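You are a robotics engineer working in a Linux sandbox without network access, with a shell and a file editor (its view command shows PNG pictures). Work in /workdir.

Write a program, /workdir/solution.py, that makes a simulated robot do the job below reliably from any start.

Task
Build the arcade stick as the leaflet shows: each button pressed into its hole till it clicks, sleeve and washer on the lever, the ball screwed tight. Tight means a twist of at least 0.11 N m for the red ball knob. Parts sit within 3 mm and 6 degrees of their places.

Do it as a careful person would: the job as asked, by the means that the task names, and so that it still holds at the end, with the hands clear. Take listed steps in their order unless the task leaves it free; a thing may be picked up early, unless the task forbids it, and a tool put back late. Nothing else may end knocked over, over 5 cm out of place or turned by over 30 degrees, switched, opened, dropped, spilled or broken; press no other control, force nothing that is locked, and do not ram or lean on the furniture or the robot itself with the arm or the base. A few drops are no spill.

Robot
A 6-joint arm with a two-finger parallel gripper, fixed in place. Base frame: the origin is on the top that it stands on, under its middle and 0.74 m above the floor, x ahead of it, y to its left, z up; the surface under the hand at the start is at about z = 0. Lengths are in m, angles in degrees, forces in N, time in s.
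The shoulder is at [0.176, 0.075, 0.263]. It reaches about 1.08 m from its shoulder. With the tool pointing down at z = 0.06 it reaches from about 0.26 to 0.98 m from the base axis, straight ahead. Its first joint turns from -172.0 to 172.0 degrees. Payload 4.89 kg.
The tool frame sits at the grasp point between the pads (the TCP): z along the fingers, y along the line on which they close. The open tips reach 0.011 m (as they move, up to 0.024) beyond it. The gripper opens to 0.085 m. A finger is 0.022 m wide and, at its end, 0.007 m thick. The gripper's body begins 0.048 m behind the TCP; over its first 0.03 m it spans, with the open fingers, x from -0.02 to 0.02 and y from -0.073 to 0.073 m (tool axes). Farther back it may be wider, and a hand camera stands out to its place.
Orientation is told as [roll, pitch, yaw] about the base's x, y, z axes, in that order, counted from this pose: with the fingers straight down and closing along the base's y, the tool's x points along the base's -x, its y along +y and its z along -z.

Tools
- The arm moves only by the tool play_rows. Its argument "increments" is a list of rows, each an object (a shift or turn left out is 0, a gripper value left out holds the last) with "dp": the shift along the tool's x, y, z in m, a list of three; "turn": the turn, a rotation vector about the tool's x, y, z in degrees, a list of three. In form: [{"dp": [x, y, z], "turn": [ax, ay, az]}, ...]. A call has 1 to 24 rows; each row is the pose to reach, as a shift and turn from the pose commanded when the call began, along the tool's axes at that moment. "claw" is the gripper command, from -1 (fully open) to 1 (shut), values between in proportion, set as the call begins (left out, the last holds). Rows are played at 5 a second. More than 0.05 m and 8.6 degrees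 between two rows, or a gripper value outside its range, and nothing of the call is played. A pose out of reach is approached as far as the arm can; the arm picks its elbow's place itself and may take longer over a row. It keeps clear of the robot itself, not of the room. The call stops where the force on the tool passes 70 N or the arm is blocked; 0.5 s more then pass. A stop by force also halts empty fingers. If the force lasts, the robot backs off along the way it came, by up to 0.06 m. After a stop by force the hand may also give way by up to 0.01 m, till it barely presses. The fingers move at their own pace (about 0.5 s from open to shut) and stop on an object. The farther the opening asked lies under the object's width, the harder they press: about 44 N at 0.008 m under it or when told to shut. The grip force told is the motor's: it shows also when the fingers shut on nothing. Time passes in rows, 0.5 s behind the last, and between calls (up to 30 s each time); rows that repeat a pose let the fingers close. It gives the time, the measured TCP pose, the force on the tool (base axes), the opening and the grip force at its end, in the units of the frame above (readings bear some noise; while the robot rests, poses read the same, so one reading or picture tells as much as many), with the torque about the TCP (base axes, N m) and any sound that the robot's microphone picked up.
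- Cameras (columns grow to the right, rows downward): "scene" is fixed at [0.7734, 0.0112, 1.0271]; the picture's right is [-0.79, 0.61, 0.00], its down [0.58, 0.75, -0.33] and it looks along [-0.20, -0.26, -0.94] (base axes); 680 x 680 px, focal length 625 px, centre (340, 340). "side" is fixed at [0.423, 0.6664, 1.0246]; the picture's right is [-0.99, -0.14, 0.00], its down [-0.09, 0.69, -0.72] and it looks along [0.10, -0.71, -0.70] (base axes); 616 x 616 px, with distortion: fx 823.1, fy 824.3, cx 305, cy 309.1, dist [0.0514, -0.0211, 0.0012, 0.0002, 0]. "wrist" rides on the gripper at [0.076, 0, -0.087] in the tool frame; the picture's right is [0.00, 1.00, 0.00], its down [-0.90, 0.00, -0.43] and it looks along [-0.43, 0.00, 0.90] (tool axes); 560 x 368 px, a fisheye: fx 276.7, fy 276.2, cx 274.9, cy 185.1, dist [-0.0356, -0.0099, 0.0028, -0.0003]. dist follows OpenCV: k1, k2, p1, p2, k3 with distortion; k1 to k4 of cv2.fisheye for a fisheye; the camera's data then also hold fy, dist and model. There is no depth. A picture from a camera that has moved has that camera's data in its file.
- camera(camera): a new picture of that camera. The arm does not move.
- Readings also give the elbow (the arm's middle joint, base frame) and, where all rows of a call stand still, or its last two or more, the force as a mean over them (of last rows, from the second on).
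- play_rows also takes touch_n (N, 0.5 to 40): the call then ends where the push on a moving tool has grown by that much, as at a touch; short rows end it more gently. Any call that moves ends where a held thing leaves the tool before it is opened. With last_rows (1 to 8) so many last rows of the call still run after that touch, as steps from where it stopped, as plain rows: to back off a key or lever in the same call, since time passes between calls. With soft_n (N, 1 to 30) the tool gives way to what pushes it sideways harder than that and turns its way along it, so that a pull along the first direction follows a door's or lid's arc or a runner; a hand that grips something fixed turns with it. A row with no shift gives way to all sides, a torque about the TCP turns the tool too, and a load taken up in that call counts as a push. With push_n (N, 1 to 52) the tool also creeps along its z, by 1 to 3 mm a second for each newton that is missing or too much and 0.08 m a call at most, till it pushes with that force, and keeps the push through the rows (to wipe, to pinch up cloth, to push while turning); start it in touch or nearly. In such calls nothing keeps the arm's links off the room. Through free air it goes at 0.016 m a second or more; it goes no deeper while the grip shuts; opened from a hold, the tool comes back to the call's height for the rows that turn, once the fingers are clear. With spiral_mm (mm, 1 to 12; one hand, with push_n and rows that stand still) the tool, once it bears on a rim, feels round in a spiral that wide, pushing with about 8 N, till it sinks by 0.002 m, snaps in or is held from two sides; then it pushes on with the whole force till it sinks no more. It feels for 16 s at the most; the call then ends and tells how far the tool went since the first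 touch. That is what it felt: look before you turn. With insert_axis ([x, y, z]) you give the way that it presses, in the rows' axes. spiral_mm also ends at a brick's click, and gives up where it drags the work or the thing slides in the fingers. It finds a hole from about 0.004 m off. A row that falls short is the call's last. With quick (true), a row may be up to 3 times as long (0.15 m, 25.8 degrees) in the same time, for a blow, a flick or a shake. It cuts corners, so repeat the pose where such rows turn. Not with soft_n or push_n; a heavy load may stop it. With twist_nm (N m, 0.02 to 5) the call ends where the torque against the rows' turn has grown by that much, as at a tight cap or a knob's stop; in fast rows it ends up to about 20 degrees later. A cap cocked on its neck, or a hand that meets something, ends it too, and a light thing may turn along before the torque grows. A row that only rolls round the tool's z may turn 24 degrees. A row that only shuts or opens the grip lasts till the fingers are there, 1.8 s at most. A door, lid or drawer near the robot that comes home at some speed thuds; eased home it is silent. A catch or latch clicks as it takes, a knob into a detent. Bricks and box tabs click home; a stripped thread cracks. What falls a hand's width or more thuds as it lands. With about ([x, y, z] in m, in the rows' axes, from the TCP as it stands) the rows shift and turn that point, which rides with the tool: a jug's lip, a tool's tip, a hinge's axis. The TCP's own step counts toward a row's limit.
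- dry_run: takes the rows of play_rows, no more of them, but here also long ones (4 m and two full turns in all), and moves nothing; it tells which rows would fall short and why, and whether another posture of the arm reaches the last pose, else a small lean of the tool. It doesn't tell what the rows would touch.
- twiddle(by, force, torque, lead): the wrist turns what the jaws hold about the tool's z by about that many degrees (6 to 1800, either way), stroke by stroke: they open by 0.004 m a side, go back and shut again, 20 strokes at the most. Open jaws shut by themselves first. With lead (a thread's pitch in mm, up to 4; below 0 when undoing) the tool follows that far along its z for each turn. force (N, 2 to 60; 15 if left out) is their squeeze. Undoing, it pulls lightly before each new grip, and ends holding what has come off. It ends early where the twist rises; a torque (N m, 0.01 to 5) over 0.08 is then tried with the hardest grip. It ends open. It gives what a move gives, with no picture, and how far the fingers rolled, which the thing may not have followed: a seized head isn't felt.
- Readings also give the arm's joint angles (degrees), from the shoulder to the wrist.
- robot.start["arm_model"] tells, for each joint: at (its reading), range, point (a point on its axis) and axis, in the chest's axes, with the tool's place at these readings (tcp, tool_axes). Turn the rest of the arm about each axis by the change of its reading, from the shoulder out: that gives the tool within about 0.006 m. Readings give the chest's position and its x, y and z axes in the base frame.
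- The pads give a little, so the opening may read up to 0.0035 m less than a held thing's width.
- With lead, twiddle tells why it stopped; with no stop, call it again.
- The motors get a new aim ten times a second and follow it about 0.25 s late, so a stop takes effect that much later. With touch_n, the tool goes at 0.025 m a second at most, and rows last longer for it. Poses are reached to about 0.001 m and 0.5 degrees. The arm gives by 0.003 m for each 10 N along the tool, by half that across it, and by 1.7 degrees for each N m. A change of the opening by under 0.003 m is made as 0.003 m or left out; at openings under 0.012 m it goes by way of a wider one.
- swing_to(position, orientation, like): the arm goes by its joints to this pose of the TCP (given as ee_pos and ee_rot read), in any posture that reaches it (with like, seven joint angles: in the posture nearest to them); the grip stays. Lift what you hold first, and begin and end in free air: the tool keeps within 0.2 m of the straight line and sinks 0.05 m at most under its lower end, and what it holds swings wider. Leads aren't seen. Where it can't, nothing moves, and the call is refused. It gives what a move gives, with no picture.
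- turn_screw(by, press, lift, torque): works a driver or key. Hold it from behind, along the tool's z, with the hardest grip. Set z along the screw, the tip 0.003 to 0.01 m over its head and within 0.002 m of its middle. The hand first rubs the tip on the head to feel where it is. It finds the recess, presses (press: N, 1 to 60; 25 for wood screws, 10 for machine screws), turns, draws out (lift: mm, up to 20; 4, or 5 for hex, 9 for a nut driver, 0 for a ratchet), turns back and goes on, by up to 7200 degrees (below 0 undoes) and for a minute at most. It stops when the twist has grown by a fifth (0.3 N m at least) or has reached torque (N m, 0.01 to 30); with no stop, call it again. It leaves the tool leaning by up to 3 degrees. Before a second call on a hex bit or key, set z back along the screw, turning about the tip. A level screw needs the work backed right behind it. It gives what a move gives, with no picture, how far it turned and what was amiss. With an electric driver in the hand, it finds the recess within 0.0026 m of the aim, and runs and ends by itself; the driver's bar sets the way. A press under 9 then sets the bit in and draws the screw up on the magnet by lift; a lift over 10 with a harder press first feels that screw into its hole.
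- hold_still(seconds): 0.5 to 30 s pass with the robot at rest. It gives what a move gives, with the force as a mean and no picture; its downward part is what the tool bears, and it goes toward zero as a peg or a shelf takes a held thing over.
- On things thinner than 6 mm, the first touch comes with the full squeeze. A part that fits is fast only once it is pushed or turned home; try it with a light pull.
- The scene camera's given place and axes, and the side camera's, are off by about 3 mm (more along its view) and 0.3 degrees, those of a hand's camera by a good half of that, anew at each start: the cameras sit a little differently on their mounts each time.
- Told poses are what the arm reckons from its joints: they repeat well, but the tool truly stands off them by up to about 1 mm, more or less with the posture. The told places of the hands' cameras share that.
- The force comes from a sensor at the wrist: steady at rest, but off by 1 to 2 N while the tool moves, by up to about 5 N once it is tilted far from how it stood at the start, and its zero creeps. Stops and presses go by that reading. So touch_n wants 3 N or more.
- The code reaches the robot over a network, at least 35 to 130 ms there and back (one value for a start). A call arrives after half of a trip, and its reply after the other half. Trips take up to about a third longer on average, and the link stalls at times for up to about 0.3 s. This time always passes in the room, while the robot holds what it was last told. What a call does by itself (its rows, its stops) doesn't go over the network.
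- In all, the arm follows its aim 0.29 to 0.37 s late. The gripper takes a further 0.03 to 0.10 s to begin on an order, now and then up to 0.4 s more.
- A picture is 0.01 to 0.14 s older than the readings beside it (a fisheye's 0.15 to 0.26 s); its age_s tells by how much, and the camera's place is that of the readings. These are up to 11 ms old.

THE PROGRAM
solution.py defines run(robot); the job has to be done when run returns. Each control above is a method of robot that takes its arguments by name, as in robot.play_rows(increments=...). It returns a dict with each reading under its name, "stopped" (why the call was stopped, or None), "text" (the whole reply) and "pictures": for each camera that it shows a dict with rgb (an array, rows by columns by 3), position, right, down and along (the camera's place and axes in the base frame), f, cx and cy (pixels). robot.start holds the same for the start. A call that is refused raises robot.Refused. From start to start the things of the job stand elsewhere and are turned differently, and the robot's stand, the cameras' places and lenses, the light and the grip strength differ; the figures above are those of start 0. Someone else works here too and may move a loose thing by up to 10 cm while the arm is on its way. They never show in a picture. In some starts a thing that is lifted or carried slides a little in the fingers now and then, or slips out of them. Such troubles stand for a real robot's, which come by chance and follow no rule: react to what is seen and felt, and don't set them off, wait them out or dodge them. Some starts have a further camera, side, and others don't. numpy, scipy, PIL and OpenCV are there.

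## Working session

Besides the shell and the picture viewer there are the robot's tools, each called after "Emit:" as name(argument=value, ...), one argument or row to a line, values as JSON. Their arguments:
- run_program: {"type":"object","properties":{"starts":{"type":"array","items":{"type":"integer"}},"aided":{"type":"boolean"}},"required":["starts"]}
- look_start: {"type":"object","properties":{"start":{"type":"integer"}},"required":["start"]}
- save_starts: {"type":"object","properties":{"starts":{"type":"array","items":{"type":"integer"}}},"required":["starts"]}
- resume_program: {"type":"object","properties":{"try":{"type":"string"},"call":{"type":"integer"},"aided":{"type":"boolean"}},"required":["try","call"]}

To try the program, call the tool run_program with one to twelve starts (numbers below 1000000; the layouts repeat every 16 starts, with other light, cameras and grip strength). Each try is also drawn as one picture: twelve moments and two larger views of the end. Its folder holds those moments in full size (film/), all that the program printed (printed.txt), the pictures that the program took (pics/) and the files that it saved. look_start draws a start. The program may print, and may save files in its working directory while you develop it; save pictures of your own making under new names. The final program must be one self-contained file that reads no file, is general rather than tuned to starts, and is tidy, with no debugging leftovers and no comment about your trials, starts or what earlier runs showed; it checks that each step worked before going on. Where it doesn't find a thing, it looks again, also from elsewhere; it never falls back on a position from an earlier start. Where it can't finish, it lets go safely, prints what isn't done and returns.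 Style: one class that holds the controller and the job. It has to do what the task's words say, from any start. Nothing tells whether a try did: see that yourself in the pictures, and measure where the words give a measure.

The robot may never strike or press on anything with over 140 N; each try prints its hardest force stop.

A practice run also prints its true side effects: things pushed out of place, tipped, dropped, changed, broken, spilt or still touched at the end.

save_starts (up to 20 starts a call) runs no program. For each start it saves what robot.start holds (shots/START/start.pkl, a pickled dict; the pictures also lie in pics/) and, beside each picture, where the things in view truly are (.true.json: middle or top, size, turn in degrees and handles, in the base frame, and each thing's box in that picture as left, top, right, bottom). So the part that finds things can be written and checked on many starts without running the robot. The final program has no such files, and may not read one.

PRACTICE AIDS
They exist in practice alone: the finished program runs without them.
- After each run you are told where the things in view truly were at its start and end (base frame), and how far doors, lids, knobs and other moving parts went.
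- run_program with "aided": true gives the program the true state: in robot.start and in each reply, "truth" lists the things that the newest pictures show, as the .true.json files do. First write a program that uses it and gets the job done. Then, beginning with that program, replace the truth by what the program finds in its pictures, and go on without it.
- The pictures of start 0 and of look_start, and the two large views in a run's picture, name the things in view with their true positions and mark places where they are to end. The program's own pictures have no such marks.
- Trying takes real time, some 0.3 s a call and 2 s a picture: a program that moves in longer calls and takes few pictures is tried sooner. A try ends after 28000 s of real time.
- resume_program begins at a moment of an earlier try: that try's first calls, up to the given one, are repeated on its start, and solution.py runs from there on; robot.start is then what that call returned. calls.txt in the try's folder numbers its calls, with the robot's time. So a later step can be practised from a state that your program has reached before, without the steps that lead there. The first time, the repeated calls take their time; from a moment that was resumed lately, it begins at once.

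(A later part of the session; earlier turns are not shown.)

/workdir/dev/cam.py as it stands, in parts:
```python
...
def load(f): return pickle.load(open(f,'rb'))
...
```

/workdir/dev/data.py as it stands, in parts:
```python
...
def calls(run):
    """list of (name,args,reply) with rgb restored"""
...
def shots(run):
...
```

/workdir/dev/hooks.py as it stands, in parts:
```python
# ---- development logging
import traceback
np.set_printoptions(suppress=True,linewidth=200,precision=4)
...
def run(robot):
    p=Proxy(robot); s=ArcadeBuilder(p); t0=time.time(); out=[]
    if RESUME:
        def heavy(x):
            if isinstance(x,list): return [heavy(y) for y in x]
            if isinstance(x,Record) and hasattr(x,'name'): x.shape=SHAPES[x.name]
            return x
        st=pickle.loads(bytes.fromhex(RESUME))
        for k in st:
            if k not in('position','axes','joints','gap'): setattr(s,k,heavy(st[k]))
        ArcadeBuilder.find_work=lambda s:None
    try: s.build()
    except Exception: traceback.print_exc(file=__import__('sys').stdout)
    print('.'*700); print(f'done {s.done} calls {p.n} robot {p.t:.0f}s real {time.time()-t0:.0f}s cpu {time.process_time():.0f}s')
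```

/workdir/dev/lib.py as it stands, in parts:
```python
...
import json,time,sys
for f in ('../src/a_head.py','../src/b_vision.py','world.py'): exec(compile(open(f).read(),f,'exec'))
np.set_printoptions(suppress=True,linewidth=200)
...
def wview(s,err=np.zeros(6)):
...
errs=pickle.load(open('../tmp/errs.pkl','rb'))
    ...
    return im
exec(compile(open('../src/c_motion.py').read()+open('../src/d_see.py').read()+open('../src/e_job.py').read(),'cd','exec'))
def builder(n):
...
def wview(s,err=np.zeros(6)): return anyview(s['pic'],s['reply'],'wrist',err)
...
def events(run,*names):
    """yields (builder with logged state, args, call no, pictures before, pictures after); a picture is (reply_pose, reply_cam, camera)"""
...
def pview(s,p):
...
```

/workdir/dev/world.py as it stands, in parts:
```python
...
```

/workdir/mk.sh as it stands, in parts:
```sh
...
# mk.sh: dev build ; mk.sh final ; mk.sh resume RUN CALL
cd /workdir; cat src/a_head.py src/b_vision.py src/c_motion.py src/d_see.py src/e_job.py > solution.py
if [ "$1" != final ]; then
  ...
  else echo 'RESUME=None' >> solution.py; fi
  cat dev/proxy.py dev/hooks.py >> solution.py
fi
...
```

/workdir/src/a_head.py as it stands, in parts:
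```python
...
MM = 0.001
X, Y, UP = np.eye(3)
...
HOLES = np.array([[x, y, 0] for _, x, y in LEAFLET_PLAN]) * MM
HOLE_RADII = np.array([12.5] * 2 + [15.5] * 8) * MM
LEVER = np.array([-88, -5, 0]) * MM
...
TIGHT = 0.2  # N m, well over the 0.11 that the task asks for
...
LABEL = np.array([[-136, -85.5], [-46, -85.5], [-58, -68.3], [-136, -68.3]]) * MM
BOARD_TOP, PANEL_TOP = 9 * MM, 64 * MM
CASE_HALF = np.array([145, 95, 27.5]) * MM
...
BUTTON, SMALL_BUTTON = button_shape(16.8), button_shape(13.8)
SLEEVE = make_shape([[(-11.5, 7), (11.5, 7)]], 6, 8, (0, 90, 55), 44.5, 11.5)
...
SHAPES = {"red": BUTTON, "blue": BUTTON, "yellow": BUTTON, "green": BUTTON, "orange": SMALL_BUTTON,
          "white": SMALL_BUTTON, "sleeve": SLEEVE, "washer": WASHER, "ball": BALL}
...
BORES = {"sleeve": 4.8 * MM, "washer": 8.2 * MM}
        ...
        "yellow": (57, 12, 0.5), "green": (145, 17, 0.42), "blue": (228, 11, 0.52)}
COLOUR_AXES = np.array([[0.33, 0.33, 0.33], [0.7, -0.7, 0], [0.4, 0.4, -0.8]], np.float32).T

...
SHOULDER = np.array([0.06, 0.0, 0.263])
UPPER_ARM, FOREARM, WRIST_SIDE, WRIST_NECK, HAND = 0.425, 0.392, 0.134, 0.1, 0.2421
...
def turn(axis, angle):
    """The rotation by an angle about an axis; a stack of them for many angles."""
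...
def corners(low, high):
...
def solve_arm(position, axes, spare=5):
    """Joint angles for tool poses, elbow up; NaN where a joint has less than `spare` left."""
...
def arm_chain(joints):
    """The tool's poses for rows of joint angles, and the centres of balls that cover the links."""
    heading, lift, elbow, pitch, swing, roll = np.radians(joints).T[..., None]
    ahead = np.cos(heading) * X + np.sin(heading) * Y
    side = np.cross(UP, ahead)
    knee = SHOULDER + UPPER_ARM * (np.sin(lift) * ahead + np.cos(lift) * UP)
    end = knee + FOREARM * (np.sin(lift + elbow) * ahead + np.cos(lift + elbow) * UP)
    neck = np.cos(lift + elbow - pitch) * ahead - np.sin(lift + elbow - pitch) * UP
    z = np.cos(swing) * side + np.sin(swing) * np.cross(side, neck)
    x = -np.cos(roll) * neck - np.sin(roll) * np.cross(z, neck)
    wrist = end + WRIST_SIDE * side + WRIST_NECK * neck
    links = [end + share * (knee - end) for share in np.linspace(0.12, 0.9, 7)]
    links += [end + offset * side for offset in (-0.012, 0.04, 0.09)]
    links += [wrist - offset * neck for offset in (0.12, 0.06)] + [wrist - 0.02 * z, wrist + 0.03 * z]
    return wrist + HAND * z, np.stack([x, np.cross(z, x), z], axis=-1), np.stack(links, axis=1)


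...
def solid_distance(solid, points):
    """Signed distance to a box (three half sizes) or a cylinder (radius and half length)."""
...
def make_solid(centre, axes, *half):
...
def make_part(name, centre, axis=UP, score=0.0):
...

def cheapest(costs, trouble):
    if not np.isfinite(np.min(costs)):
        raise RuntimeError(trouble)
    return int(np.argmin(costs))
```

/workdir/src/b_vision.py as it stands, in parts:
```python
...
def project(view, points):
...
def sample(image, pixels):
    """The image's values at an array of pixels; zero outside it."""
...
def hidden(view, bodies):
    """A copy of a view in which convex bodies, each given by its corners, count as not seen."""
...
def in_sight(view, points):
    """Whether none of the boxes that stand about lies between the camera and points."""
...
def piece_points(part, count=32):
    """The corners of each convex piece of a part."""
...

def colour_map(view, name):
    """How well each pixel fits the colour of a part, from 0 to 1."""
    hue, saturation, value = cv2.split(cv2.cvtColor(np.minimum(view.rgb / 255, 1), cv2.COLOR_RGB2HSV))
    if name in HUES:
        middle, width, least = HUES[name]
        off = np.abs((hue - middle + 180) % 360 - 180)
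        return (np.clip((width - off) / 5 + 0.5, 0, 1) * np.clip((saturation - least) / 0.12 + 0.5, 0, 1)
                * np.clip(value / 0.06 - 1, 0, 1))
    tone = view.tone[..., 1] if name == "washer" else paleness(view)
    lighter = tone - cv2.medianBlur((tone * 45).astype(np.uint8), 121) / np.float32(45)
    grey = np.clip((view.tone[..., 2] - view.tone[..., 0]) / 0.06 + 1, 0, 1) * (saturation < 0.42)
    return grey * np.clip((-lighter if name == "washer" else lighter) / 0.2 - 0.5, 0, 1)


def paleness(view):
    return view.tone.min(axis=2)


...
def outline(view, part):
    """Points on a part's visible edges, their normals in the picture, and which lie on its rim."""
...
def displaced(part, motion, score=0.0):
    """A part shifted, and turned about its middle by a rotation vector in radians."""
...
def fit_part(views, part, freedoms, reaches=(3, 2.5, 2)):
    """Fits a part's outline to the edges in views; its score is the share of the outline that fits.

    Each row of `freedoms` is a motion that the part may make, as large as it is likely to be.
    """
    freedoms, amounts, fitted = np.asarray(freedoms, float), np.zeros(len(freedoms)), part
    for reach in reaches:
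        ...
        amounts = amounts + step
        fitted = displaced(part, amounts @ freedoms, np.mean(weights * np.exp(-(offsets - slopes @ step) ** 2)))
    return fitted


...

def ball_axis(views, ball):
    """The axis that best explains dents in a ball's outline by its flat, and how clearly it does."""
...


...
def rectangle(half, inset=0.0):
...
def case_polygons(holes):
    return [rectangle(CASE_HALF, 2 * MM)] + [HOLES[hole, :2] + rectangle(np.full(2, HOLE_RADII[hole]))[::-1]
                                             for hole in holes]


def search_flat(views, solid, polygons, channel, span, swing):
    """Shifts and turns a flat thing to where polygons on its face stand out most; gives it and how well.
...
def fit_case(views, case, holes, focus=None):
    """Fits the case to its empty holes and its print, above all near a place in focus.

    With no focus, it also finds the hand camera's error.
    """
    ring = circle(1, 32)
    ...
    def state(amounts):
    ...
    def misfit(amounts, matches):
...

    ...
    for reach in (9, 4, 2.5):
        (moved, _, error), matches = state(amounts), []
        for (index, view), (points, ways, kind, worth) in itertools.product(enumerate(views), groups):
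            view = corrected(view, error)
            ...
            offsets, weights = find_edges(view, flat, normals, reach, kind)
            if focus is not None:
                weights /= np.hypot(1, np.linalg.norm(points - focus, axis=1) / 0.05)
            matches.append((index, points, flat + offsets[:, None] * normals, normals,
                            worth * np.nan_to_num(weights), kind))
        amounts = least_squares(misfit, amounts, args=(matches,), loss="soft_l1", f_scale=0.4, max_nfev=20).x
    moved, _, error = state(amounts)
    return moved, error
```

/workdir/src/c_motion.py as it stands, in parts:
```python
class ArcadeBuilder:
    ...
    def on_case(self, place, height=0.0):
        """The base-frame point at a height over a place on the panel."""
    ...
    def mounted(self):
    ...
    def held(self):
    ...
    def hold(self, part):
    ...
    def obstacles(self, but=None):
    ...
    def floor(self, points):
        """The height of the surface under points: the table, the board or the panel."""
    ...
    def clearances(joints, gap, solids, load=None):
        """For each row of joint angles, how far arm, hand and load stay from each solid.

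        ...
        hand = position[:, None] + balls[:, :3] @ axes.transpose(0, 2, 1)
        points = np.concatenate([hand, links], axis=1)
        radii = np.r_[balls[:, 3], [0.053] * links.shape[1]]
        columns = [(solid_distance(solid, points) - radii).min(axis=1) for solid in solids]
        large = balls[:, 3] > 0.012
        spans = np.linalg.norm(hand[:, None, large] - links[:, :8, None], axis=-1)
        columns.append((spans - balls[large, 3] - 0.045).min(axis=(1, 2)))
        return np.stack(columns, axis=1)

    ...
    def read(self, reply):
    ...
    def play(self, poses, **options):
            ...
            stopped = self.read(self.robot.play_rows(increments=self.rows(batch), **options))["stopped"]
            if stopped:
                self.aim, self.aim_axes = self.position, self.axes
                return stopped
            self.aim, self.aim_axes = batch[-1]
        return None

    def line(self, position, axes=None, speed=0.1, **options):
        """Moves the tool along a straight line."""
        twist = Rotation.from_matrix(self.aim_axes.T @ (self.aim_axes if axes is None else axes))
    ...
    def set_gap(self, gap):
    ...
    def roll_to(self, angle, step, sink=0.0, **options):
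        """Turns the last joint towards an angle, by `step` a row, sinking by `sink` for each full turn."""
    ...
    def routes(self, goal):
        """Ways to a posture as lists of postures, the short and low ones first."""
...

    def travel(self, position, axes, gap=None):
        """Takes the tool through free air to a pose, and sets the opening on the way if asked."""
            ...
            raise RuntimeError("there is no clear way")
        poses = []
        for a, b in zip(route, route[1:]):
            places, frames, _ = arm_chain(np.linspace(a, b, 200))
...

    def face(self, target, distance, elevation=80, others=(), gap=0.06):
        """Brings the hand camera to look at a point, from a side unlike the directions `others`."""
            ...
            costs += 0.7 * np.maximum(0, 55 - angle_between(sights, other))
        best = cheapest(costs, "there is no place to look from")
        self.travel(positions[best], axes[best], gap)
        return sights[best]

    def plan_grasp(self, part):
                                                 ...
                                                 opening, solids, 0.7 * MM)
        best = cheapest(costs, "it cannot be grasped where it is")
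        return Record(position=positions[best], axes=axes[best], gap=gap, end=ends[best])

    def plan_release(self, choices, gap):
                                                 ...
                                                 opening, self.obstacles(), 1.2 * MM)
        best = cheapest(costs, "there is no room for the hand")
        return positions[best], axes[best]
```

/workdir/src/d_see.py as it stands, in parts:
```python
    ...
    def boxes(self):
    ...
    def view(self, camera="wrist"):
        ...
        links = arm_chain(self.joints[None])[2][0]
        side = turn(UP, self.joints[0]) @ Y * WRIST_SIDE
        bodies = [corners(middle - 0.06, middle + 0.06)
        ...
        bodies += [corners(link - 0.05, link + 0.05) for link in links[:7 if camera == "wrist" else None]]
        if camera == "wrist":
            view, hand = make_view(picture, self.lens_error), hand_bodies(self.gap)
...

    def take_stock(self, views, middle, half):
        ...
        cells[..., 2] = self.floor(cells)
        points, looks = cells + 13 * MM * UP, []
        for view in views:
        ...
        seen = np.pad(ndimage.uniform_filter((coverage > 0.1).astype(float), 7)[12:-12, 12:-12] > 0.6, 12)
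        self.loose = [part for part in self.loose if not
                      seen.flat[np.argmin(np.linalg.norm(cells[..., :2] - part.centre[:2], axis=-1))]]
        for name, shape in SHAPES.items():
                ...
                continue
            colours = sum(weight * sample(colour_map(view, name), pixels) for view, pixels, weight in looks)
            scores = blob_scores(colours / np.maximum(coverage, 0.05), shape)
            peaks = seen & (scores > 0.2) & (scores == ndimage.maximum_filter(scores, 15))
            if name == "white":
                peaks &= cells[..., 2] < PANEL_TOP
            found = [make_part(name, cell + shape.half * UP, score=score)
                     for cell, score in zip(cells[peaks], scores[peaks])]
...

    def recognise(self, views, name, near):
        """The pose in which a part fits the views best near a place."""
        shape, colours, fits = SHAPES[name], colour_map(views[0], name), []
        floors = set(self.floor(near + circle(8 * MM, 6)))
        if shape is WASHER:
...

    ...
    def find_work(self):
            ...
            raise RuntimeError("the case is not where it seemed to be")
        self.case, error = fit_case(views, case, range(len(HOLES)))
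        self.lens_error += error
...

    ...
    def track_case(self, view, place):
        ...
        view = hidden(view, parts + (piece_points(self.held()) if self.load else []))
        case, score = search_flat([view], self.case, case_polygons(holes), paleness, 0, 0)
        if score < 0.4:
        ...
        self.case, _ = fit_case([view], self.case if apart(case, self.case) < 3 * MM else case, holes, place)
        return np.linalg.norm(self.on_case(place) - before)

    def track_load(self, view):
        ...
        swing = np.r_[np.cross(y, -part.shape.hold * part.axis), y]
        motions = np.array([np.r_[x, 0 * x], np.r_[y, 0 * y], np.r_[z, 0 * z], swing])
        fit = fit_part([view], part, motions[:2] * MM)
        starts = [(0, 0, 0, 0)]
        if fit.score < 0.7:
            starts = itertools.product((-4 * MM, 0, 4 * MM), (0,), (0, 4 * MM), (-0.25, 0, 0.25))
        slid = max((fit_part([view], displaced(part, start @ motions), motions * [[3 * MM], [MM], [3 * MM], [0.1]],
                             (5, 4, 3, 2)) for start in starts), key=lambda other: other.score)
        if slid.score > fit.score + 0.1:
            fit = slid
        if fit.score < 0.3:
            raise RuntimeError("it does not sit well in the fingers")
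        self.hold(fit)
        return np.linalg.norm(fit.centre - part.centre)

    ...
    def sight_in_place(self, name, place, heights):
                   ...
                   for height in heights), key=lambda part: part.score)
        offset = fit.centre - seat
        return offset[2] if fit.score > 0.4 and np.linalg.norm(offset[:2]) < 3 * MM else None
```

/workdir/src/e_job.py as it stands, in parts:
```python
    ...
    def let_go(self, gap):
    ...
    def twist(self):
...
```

View /workdir/tmp/a.png

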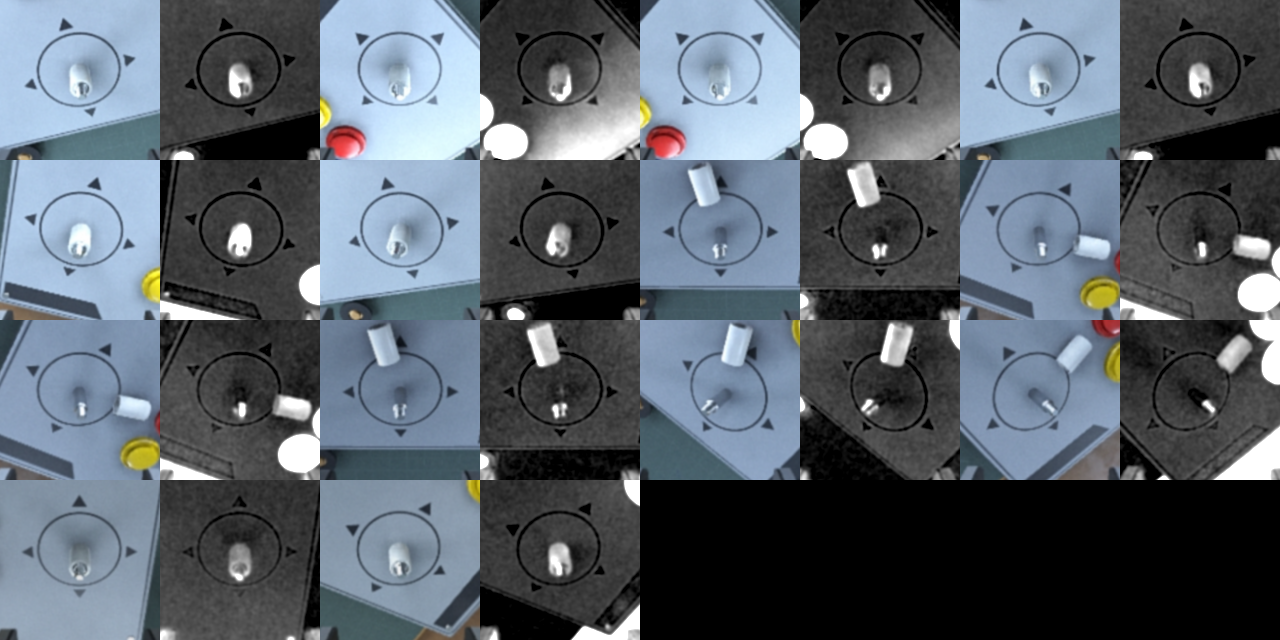

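```bash
cd /workdir && python3 - <<'E'
b=open('src/b_vision.py').read()
b=b.replace('def colour_map(view, name):','''def over_surroundings(channel):
    """How far a channel lies over its median in a wide window."""
    low, scale = channel.min(), 255 / (np.ptp(channel) + 1e-6)
    return channel - low - cv2.medianBlur(((channel - low) * scale + 0.5).astype(np.uint8), 121) / scale


def colour_map(view, name, on_panel=False):''')
i=b.index('    tone = view.tone[..., 1] if name'); j=b.index('def paleness')
b=b[:i]+'''    blue = view.tone[..., 2] - view.tone[..., 0]
    if name == "washer":
        cue = -over_surroundings(view.tone[..., 1]) / 0.2
    elif on_panel:
        cue = -over_surroundings(np.clip(blue, 0, 0.5)) / 0.055
    else:
        cue = over_surroundings(paleness(view)) / 0.2
    return np.float32(np.clip(blue / 0.06 + 1, 0, 1) * (saturation < 0.42) * np.clip(cue - 0.5, 0, 1))


'''+b[j:]
b=b.replace('''        fitted = displaced(part, amounts @ freedoms, np.mean(weights * np.exp(-(offsets - slopes @ step) ** 2)))
''','''        fitting = weights @ np.exp(-(offsets - slopes @ step) ** 2)
        fitted = displaced(part, amounts @ freedoms, fitting / max(seen.sum(), 0.7 * len(seen)))
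''')
b=b.replace('''    return [rectangle(CASE_HALF, 2 * MM)] + [HOLES[hole, :2] + rectangle(np.full(2, HOLE_RADII[hole]))[::-1]
                                             for hole in holes]''','''    squares = [HOLES[hole, :2] + rectangle(np.full(2, HOLE_RADII[hole])) for hole in holes]
    return [rectangle(CASE_HALF, 2 * MM)] + [polygon[::-1] for polygon in squares + [LABEL]]''')
b=b.replace('''    With no focus, it also finds the hand camera's error.
''','''    Gives the case, the share of its marks that fit and, with no focus, the hand camera's error.
''')
b=b.replace('''        (moved, _, error), matches = state(amounts), []
''','''        (moved, _, error), matches, expected = state(amounts), [], 0
''')
b=b.replace('''            if focus is not None:
                weights /= np.hypot(1, np.linalg.norm(points - focus, axis=1) / 0.05)
''','''            if focus is not None:
                worth = worth / np.hypot(1, np.linalg.norm(points - focus, axis=1) / 0.05)
            expected += np.sum(worth * np.isfinite(weights))
''')
b=b.replace('''    return moved, error
''','''    weights = np.concatenate([match[4] for match in matches])
    fitting = weights @ (np.abs(misfit(amounts, matches)[len(amounts):]) < 1.2 * weights)
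    return moved, fitting / max(expected, 8), error
''')
open('src/b_vision.py','w').write(b)

d=open('src/d_see.py').read()
d=d.replace('''            colours = sum(weight * sample(colour_map(view, name), pixels) for view, pixels, weight in looks)
''','''            zones = [(False, ~on_panel), (True, on_panel)] if name == "white" else [(False, 1)]
            colours = sum(weight * zone * sample(colour_map(view, name, panel), pixels)
                          for view, pixels, weight in looks for panel, zone in zones)
''').replace('''            if name == "white":
                peaks &= cells[..., 2] < PANEL_TOP
''','').replace("points, looks = cells + 13 * MM * UP, []","points, on_panel, looks = cells + 13 * MM * UP, cells[..., 2] == PANEL_TOP, []")
d=d.replace('''        self.loose = [part for part in self.loose if not
''','''        seen &= solid_distance(self.boxes()[-1], cells) > 5 * MM
        seen &= np.linalg.norm(cells - self.on_case(LEVER), axis=-1) > 12 * MM
        self.loose = [part for part in self.loose if not
''')
d=d.replace('''        shape, colours, fits = SHAPES[name], colour_map(views[0], name), []
''','''        shape, colours, fits = SHAPES[name], colour_map(views[0], name, self.floor(near) == PANEL_TOP), []
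''')
d=d.replace("self.case, error = fit_case(","self.case, _, error = fit_case(")
i=d.index("        case, score = search_flat([view], self.case"); j=d.index("        return np.linalg.norm(self.on_case(place) - before)")
d=d[:i]+'''        case, score, _ = fit_case([view], self.case, holes, place)
        if score < 0.55:
            case, score = search_flat([view, self.view("scene")], self.case, case_polygons(holes),
                                      paleness, 0.12, 41)
            case, score, _ = fit_case([view], case, holes, place)
        if score < 0.45:
            raise RuntimeError("the case is not in sight")
        self.case = case
'''+d[j:]
i=d.index("        motions = np.array([np.r_[x"); j=d.index("        self.hold(fit)")
d=d[:i]+'''        motions = np.array([np.r_[x, 0 * x], np.r_[y, 0 * y], np.r_[z, 0 * z], swing])
        fit = fit_part([view], part, motions[:2] * 0.1 * MM)
        starts = [(0, 0, 0, 0)]
        if fit.score < 0.7:
            starts = itertools.product((-3 * MM, 0, 3 * MM), (0,), (0, 4 * MM), (-0.2, 0, 0.2))
        sizes = np.array([[3 * MM], [0.1 * MM], [3 * MM * (part.shape is not SLEEVE)], [0.1]])
        slid = max((fit_part([view], displaced(part, start @ motions), motions * sizes, (5, 4, 3, 2))
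                    for start in starts), key=lambda other: other.score - 15 * np.linalg.norm(other.centre - part.centre))
        if slid.score > fit.score + 0.08 + 15 * np.linalg.norm(slid.centre - part.centre):
            fit = slid
        if fit.score < 0.2:
            raise RuntimeError("it does not sit well in the fingers")
'''+d[j:]
open('src/d_see.py','w').write(d)
E
cd dev; cat > t16.py <<'E'
from lib import *
T=[]
for run in ('011_start0','011_start5','011_start1'):
    for s,a,n,B,A in [e for e in events(run,'track_case') if e[0].done==10 and not e[0].load][:3]:
        T.append(('neg' if run[-1]=='5' else 'on',[pview(s,b) for b in B[-2:]],make_part('sleeve',s.on_case(LEVER,.0115))))
    for s,a,n,B,A in events(run,'track_load'):
        if s.load.name in('sleeve','white') and n!=376: T.append(('hand'+s.load.name,[pview(s,B[-1])],s.held()))
for n in errs:
    S=shots(f'../runs/010_start{n}')
    for i,x in enumerate(S):
        if x['kind']=='top' and x['tilt']<5 and x['name'] in('sleeve','washer','green'):
            T.append((x['name'],[wview(y,errs[n]) for y in S[i:i+2]],make_part(x['name'],x['centre'])))
            if x['name']=='sleeve': T.append(('none',T[-1][1],make_part('sleeve',x['centre']+[.025,0,0])))
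C0=COLOUR_AXES.copy()
for g,bore in ((1,4.8),(2,4.8),(3,4.8),(2,4.5),(2,5.1),(2,5.4)):
    COLOUR_AXES[:]=C0*[1,g,g]; BORES['sleeve']=bore*MM; D={}
    for k,V,p in T: D.setdefault(k,[]).append(round(fit_part(V,p,np.eye(6)[:2]*.001).score*100))
    print(g,bore,D)
for run in ('011_start0','011_start5','011_start1'):
    o=[]
    for s,a,n,B,A in list(events(run,'track_case'))[:19]:
        v=hidden(pview(s,B[-1]),[np.vstack(piece_points(part)[-2:]) for part in s.mounted()]+(piece_points(s.held()) if s.load else []))
        q=[fit_case([v],make_solid(s.case.centre+d,s.case.axes,*CASE_HALF),range(s.done,10),a[1])[1] for d in (0*X,.03*Y,.04*s.case.axes[:,0])]
        o.append('%d:%.2f/%.2f/%.2f'%(s.done,*q))
    print(*o)
for n,k,a in calls('../runs/011_start0'):
    if 'short' in a.get('text',''): print(a['text'][:700])
E
python3 t16.py
```

```text
1 4.8 {'on': [36, 38, 48, 49], 'handwhite': [78, 56, 77, 69, 56, 47], 'handsleeve': [39, 43, 29, 57, 41], 'neg': [9, 11, 13], 'green': [87, 76, 79, 83, 86, 76, 63, 89, 72, 83, 85], 'washer': [65, 65, 75, 60, 62, 74], 'sleeve': [83, 74, 62, 82, 75], 'none': [0, 0, 0, 5, 0]}
2 4.8 {'on': [39, 41, 49, 50], 'handwhite': [77, 57, 77, 70, 59, 48], 'handsleeve': [43, 46, 29, 58, 42], 'neg': [10, 12, 13], 'green': [89, 80, 83, 86, 92, 77, 64, 90, 80, 83, 86], 'washer': [63, 65, 70, 60, 62, 64], 'sleeve': [83, 74, 62, 82, 76], 'none': [0, 0, 0, 5, 0]}
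3 4.8 {'on': [43, 45, 51, 52], 'handwhite': [75, 60, 76, 72, 63, 50], 'handsleeve': [45, 48, 31, 60, 44], 'neg': [11, 13, 13], 'green': [89, 81, 83, 86, 93, 78, 64, 90, 81, 82, 86], 'washer': [63, 67, 71, 62, 63, 66], 'sleeve': [83, 74, 62, 82, 77], 'none': [0, 0, 0, 6, 0]}
2 4.5 {'on': [37, 39, 47, 45], 'handwhite': [77, 57, 77, 70, 59, 48], 'handsleeve': [38, 42, 25, 54, 36], 'neg': [11, 9, 12], 'green': [89, 80, 83, 86, 92, 77, 64, 90, 80, 83, 86], 'washer': [63, 65, 70, 60, 62, 64], 'sleeve': [82, 78, 67, 83, 73], 'none': [0, 0, 0, 5, 0]}
2 5.1 {'on': [41, 42, 51, 52], 'handwhite': [77, 57, 77, 70, 59, 48], 'handsleeve': [38, 38, 26, 51, 33], 'neg': [11, 11, 12], 'green': [89, 80, 83, 86, 92, 77, 64, 90, 80, 83, 86], 'washer': [63, 65, 70, 60, 62, 64], 'sleeve': [75, 65, 55, 75, 70], 'none': [0, 0, 0, 5, 0]}
2 5.4 {'on': [42, 42, 50, 49], 'handwhite': [77, 57, 77, 70, 59, 48], 'handsleeve': [32, 32, 26, 39, 23], 'neg': [11, 11, 9], 'green': [89, 80, 83, 86, 92, 77, 64, 90, 80, 83, 86], 'washer': [63, 65, 70, 60, 62, 64], 'sleeve': [66, 58, 50, 67, 61], 'none': [0, 0, 0, 5, 0]}
0:0.99/0.01/0.37 1:0.98/0.03/0.24 2:0.99/0.11/0.26 3:0.99/0.05/0.45 4:0.99/0.03/0.26 5:0.99/0.03/0.72 6:0.99/0.04/0.29 7:0.99/0.03/0.62 8:0.98/0.09/0.55 9:0.98/0.02/0.11 10:1.00/0.08/0.08 10:1.00/0.12/0.13 10:1.00/0.08/0.07 10:1.00/0.09/0.08 10:0.99/0.17/0.09 11:1.00/0.10/0.07 11:0.99/0.14/0.09 11:0.15/0.06/0.02 11:0.99/0.14/0.08
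0:0.98/0.06/0.38 1:0.98/0.22/0.16 2:0.99/0.06/0.19 3:0.99/0.54/0.43 4:0.99/0.47/0.43 4:0.99/0.05/0.62 4:0.99/0.26/0.47 5:0.97/0.05/0.26 6:0.97/0.03/0.27 7:0.99/0.02/0.60 8:0.98/0.03/0.55 9:0.98/0.05/0.11 10:0.99/0.11/0.07 10:0.96/0.09/0.14 10:0.92/0.09/0.07 10:0.93/0.09/0.10 10:0.96/0.10/0.14 10:0.91/0.06/0.10 10:0.91/0.12/0.07
0:0.99/0.38/0.42 1:0.98/0.09/0.26 2:1.00/0.30/0.31 3:0.99/0.09/0.43 4:0.99/0.03/0.27 5:0.99/0.02/0.72 6:0.99/0.03/0.28 7:1.00/0.02/0.15 8:0.98/0.02/0.54 8:0.99/0.08/0.55 9:0.98/0.10/0.15 10:1.00/0.11/0.08 10:0.99/0.10/0.10 11:0.97/0.10/0.34 11:1.00/0.12/0.09 12:0.97/0.10/0.21 12:0.77/0.13/0.09
time_s: 599.2
ee_pos: [0.245, 0.0848, 0.2315]
ee_rot: [-0.2, 0.0, 92.1]
wrist_force: [-0.3, -0.5, 0.2]
moment: [0.08, -0.05, -0.01]
finger_gap: 0.0609
grasp_force: 0.1
joint angles: [-16.6, -52.3, 0.0, 149.6, 97.4, 90.0, -108.7]
elbow: [-0.26, 0.103, 0.523]
out of reach, approached as far as the arm can: row 9 (row 9: the arm would meet the robot's body; short by 0.009 m and 2.0 degrees)
joints allow a turn about the tool's z of: [0.0, -60.0]
chest position: [0.0, 0.0, 0.2631]
chest axes: [[1.0, 0.0, 0.0], [0.0, 1.0, 0.0], [0.0, 0.0, 1.0]]
```

```bash
cd /workdir && python3 - <<'E'
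a=open('src/a_head.py').read()
a=a.replace("[0.7, -0.7, 0], [0.4, 0.4, -0.8]]","[1.8, -1.8, 0], [1, 1, -2]]")
a=a.replace('''    links = [end + share * (knee - end) for share in np.linspace(0.12, 0.9, 7)]
''','''    links = list(np.linspace(SHOULDER, knee, 6) + WRIST_SIDE * side)
    links += [end + share * (knee - end) for share in np.linspace(0.12, 0.9, 7)]
''')
a=a.replace('''and the centres of balls that cover the links."""''','''and the centres of balls that cover the links.

    Six balls are on the upper arm, then seven on the forearm and the rest on the wrist.
    """''')
open('src/a_head.py','w').write(a)

c=open('src/c_motion.py').read()
c=c.replace('''        points = np.concatenate([hand, links], axis=1)
        radii = np.r_[balls[:, 3], [0.053] * links.shape[1]]
''','''        points = np.concatenate([hand, links[:, 3:]], axis=1)
        radii = np.r_[balls[:, 3], [0.053] * (links.shape[1] - 3)]
''').replace("links[:, :8, None]","links[:, :14, None]").replace("columns.append((spans - balls[large, 3] - 0.045).min(axis=(1, 2)))","columns.append(((spans - balls[large, 3]).min(axis=2) - ([0.075] * 6 + [0.045] * 8)).min(axis=1))")
i=c.index('    def travel'); j=c.index("        poses = []\n        for a, b in zip(route")
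c=c[:i]+'''    def clear_route(self, goal, gap):
        """The first route that keeps its distance from all things, or None."""
        unseen_parts = make_solid(-UP, np.eye(3), 3, 3, 1 + BOARD_TOP + 2 * BUTTON.half)
        solids = self.obstacles() + [unseen_parts]
        for route in self.routes(goal):
            path = np.vstack([np.linspace(a, b, int(np.abs(b - a).max() / 1.5) + 2)
                              for a, b in zip(route, route[1:])])
            room = self.clearances(path, max(self.gap, gap or 0), solids, self.load)
            places = arm_chain(path)[0]
            needed = 0.022
            for end in (0, -1):
                away = np.linalg.norm(places - places[end], axis=1, keepdims=True)
                needed = np.minimum(needed, room[end] - 0.3 * np.abs(room[end]) + 0.15 * away)
            if np.all(room >= needed):
                return route
        return None

    def travel(self, position, axes, gap=None):
        """Takes the tool through free air to a pose, and sets the opening on the way if asked."""
        goal = solve_arm(position, axes, 0)
        route = np.isfinite(goal[0]) and self.clear_route(goal, gap)
        if not route:
            raise RuntimeError("there is no clear way")
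'''+c[j:]
c=c.replace('''        best = cheapest(costs, "there is no place to look from")
''','''        best = self.cheapest(positions, axes, costs, gap, "there is no place to look from")
''')
c=c.replace('''        best = cheapest(costs, "it cannot be grasped where it is")
''','''        best = self.cheapest(positions - 0.036 * axes[..., 2], axes, costs, gap, "it cannot be grasped where it is")
''')
c=c.replace('''        best = cheapest(costs, "there is no room for the hand")
''','''        best = self.cheapest(positions + 0.045 * UP, axes, costs, None, "there is no room for the hand")
''')
c=c.replace('''    def face(self''','''    def cheapest(self, positions, axes, costs, gap, trouble):
        """The index of the cheapest tool pose to which there is a clear way."""
        for index in np.argsort(costs)[:25]:
            goal = solve_arm(positions[index], axes[index], 0)
            if np.isfinite(costs[index] + goal[0]) and self.clear_route(goal, gap):
                return index
        raise RuntimeError(trouble)

    def face(self''')
open('src/c_motion.py','w').write(c)
a=open('src/a_head.py').read(); a=a[:a.index('\ndef cheapest')].rstrip('\n')+'\n\n\n'; open('src/a_head.py','w').write(a)

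b=open('src/b_vision.py').read()
b=b.replace('''def ball_axis''','''def colour_share(view, part):
    """How much of a part on the panel has its colour, just within its outline."""
    points, normals, outer = outline(view, part)
    pixels = (project(view, points) - 3 * normals)[outer & in_sight(view, points + MM * UP)]
    return sample(colour_map(view, part.name, True), pixels).sum() / max(len(pixels), 1)


def ball_axis''')
open('src/b_vision.py','w').write(b)

d=open('src/d_see.py').read()
i=d.index("        side = turn(UP, self.joints[0])"); j=d.index('        if camera == "wrist":')
d=d[:i]+'''        middles = [SHOULDER, SHOULDER / 2, *links[:13 if camera == "wrist" else None]]
        bodies = [corners(middle - 0.055, middle + 0.055) for middle in middles]
'''+d[j:]
i=d.index("        case, score, _ = fit_case([view], self.case"); j=d.index("        self.case = case\n")
d=d[:i]+'''        fits = [fit_case([view], self.case, holes, place)]
        if fits[0][1] < 0.8:
            moved, _ = search_flat([view, self.view("scene")], self.case, case_polygons(holes), paleness, 0.12, 41)
            fits.append(fit_case([view], moved, holes, place))
        case, score, _ = max(fits, key=lambda fit: fit[1])
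        if score < 0.55:
            raise RuntimeError("the case is not in sight")
'''+d[j:]
d=d.replace("if fit.score < 0.2:","if fit.score < 0.12:")
d=d.replace('''        offset = fit.centre - seat
        return offset[2] if fit.score > 0.4 and''','''        offset, colour = fit.centre - seat, np.mean([colour_share(view, fit) for view in views])
        print("      in place", fit.score, colour, offset)
        return offset[2] if fit.score > 0.24 and colour > 0.3 and''')
open('src/d_see.py','w').write(d)
e=open('src/e_job.py').read()
e=e.replace('''            if stopped:
                self.set_gap(0)
                for _ in range(8):
                    if self.twist() - unloaded > TIGHT:
                        self.let_go(wide)
                        return
                    self.roll_to(min(self.joints[5] + 4, last + 8), 2)
''','''            for nudge in range(9 if stopped else 0):
                if self.twist() - unloaded > TIGHT:
                    self.let_go(wide)
                    return
                if nudge == 4:
                    self.set_gap(0)
                self.roll_to(min(self.joints[5] + 3, last + 10), 2)
''')
open('src/e_job.py','w').write(e)
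h=open('dev/hooks.py').read()
h=h.replace("    print('.'*700); print(","    sys.stdout=OUT; print(*[l.strip() for l in open('trace.txt') if l[0]!=' '][-12:],sep='\\n'); print(").replace("t0=time.time(); out=[]","t0=time.time(); OUT=sys.stdout; sys.stdout=open('trace.txt','w',buffering=1)").replace("import traceback","import traceback,sys")
open('dev/hooks.py','w').write(h)
E
grep -n "track_case" -B3 -A3 runs/011_start5/printed.txt | sed -n '/#1[5-9][0-9]/p' | head -20 | cut -c1-150; ./mk.sh
```

```text
39-  #155-157 recover() -> None 
40:  #161-161 track_case(.) -> 0.0003 
41-  #157-161 sight_in_place(yellow) -> None 
42-  #161-163 inspect(<yellow [ 523.3 -340.3   25. ] t0 s0.84>) -> None 
43-  #163-168 inspect(<yellow [ 475.9 -360.4   25. ] t0 s0.88>) -> <yellow [ 475.1 -362.5   25. ] t0 s0.88> 
44-  #175-175 track_load(.) -> 0.0007 load [-0.3  0.7 24.3] -0 gap 0.0333
45-  #168-175 pick(<yellow [ 475.1 -362.5   25. ] t0 s0.88>) -> None load [-0.3  0.7 24.3] -0 gap 0.0333
46-  #177-177 track_load(.) -> 0.0006 load [ 0.   0.2 24.3] -0 gap 0.0333
47:  #177-177 track_case(.) -> 0.0006 
48-  #179-179 track_load(.) -> 0.0001 load [ 0.1  0.2 24.3] -0 gap 0.0333
49:  #179-179 track_case(.) -> 0.0002 
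50-  #175-184 insert([0.072 0.024 0.   ]) -> None ('<yellow [ 529.1 -229.6   69.4] t0 s0.00>', array([ 0.4, -0.2, -0.1]))
51-  #186-194 press_button(yellow) -> None 
52-  #157-194 mount(yellow) -> None ==== t=292
55-  #199-208 pick(<green [ 902.  -153.3   25. ] t0 s0.81>) -> None load [-0.5 -0.3 24.6] 0 gap 0.0333
60-  #194-229 mount(green) -> None ==== t=344
1424 solution.py
```

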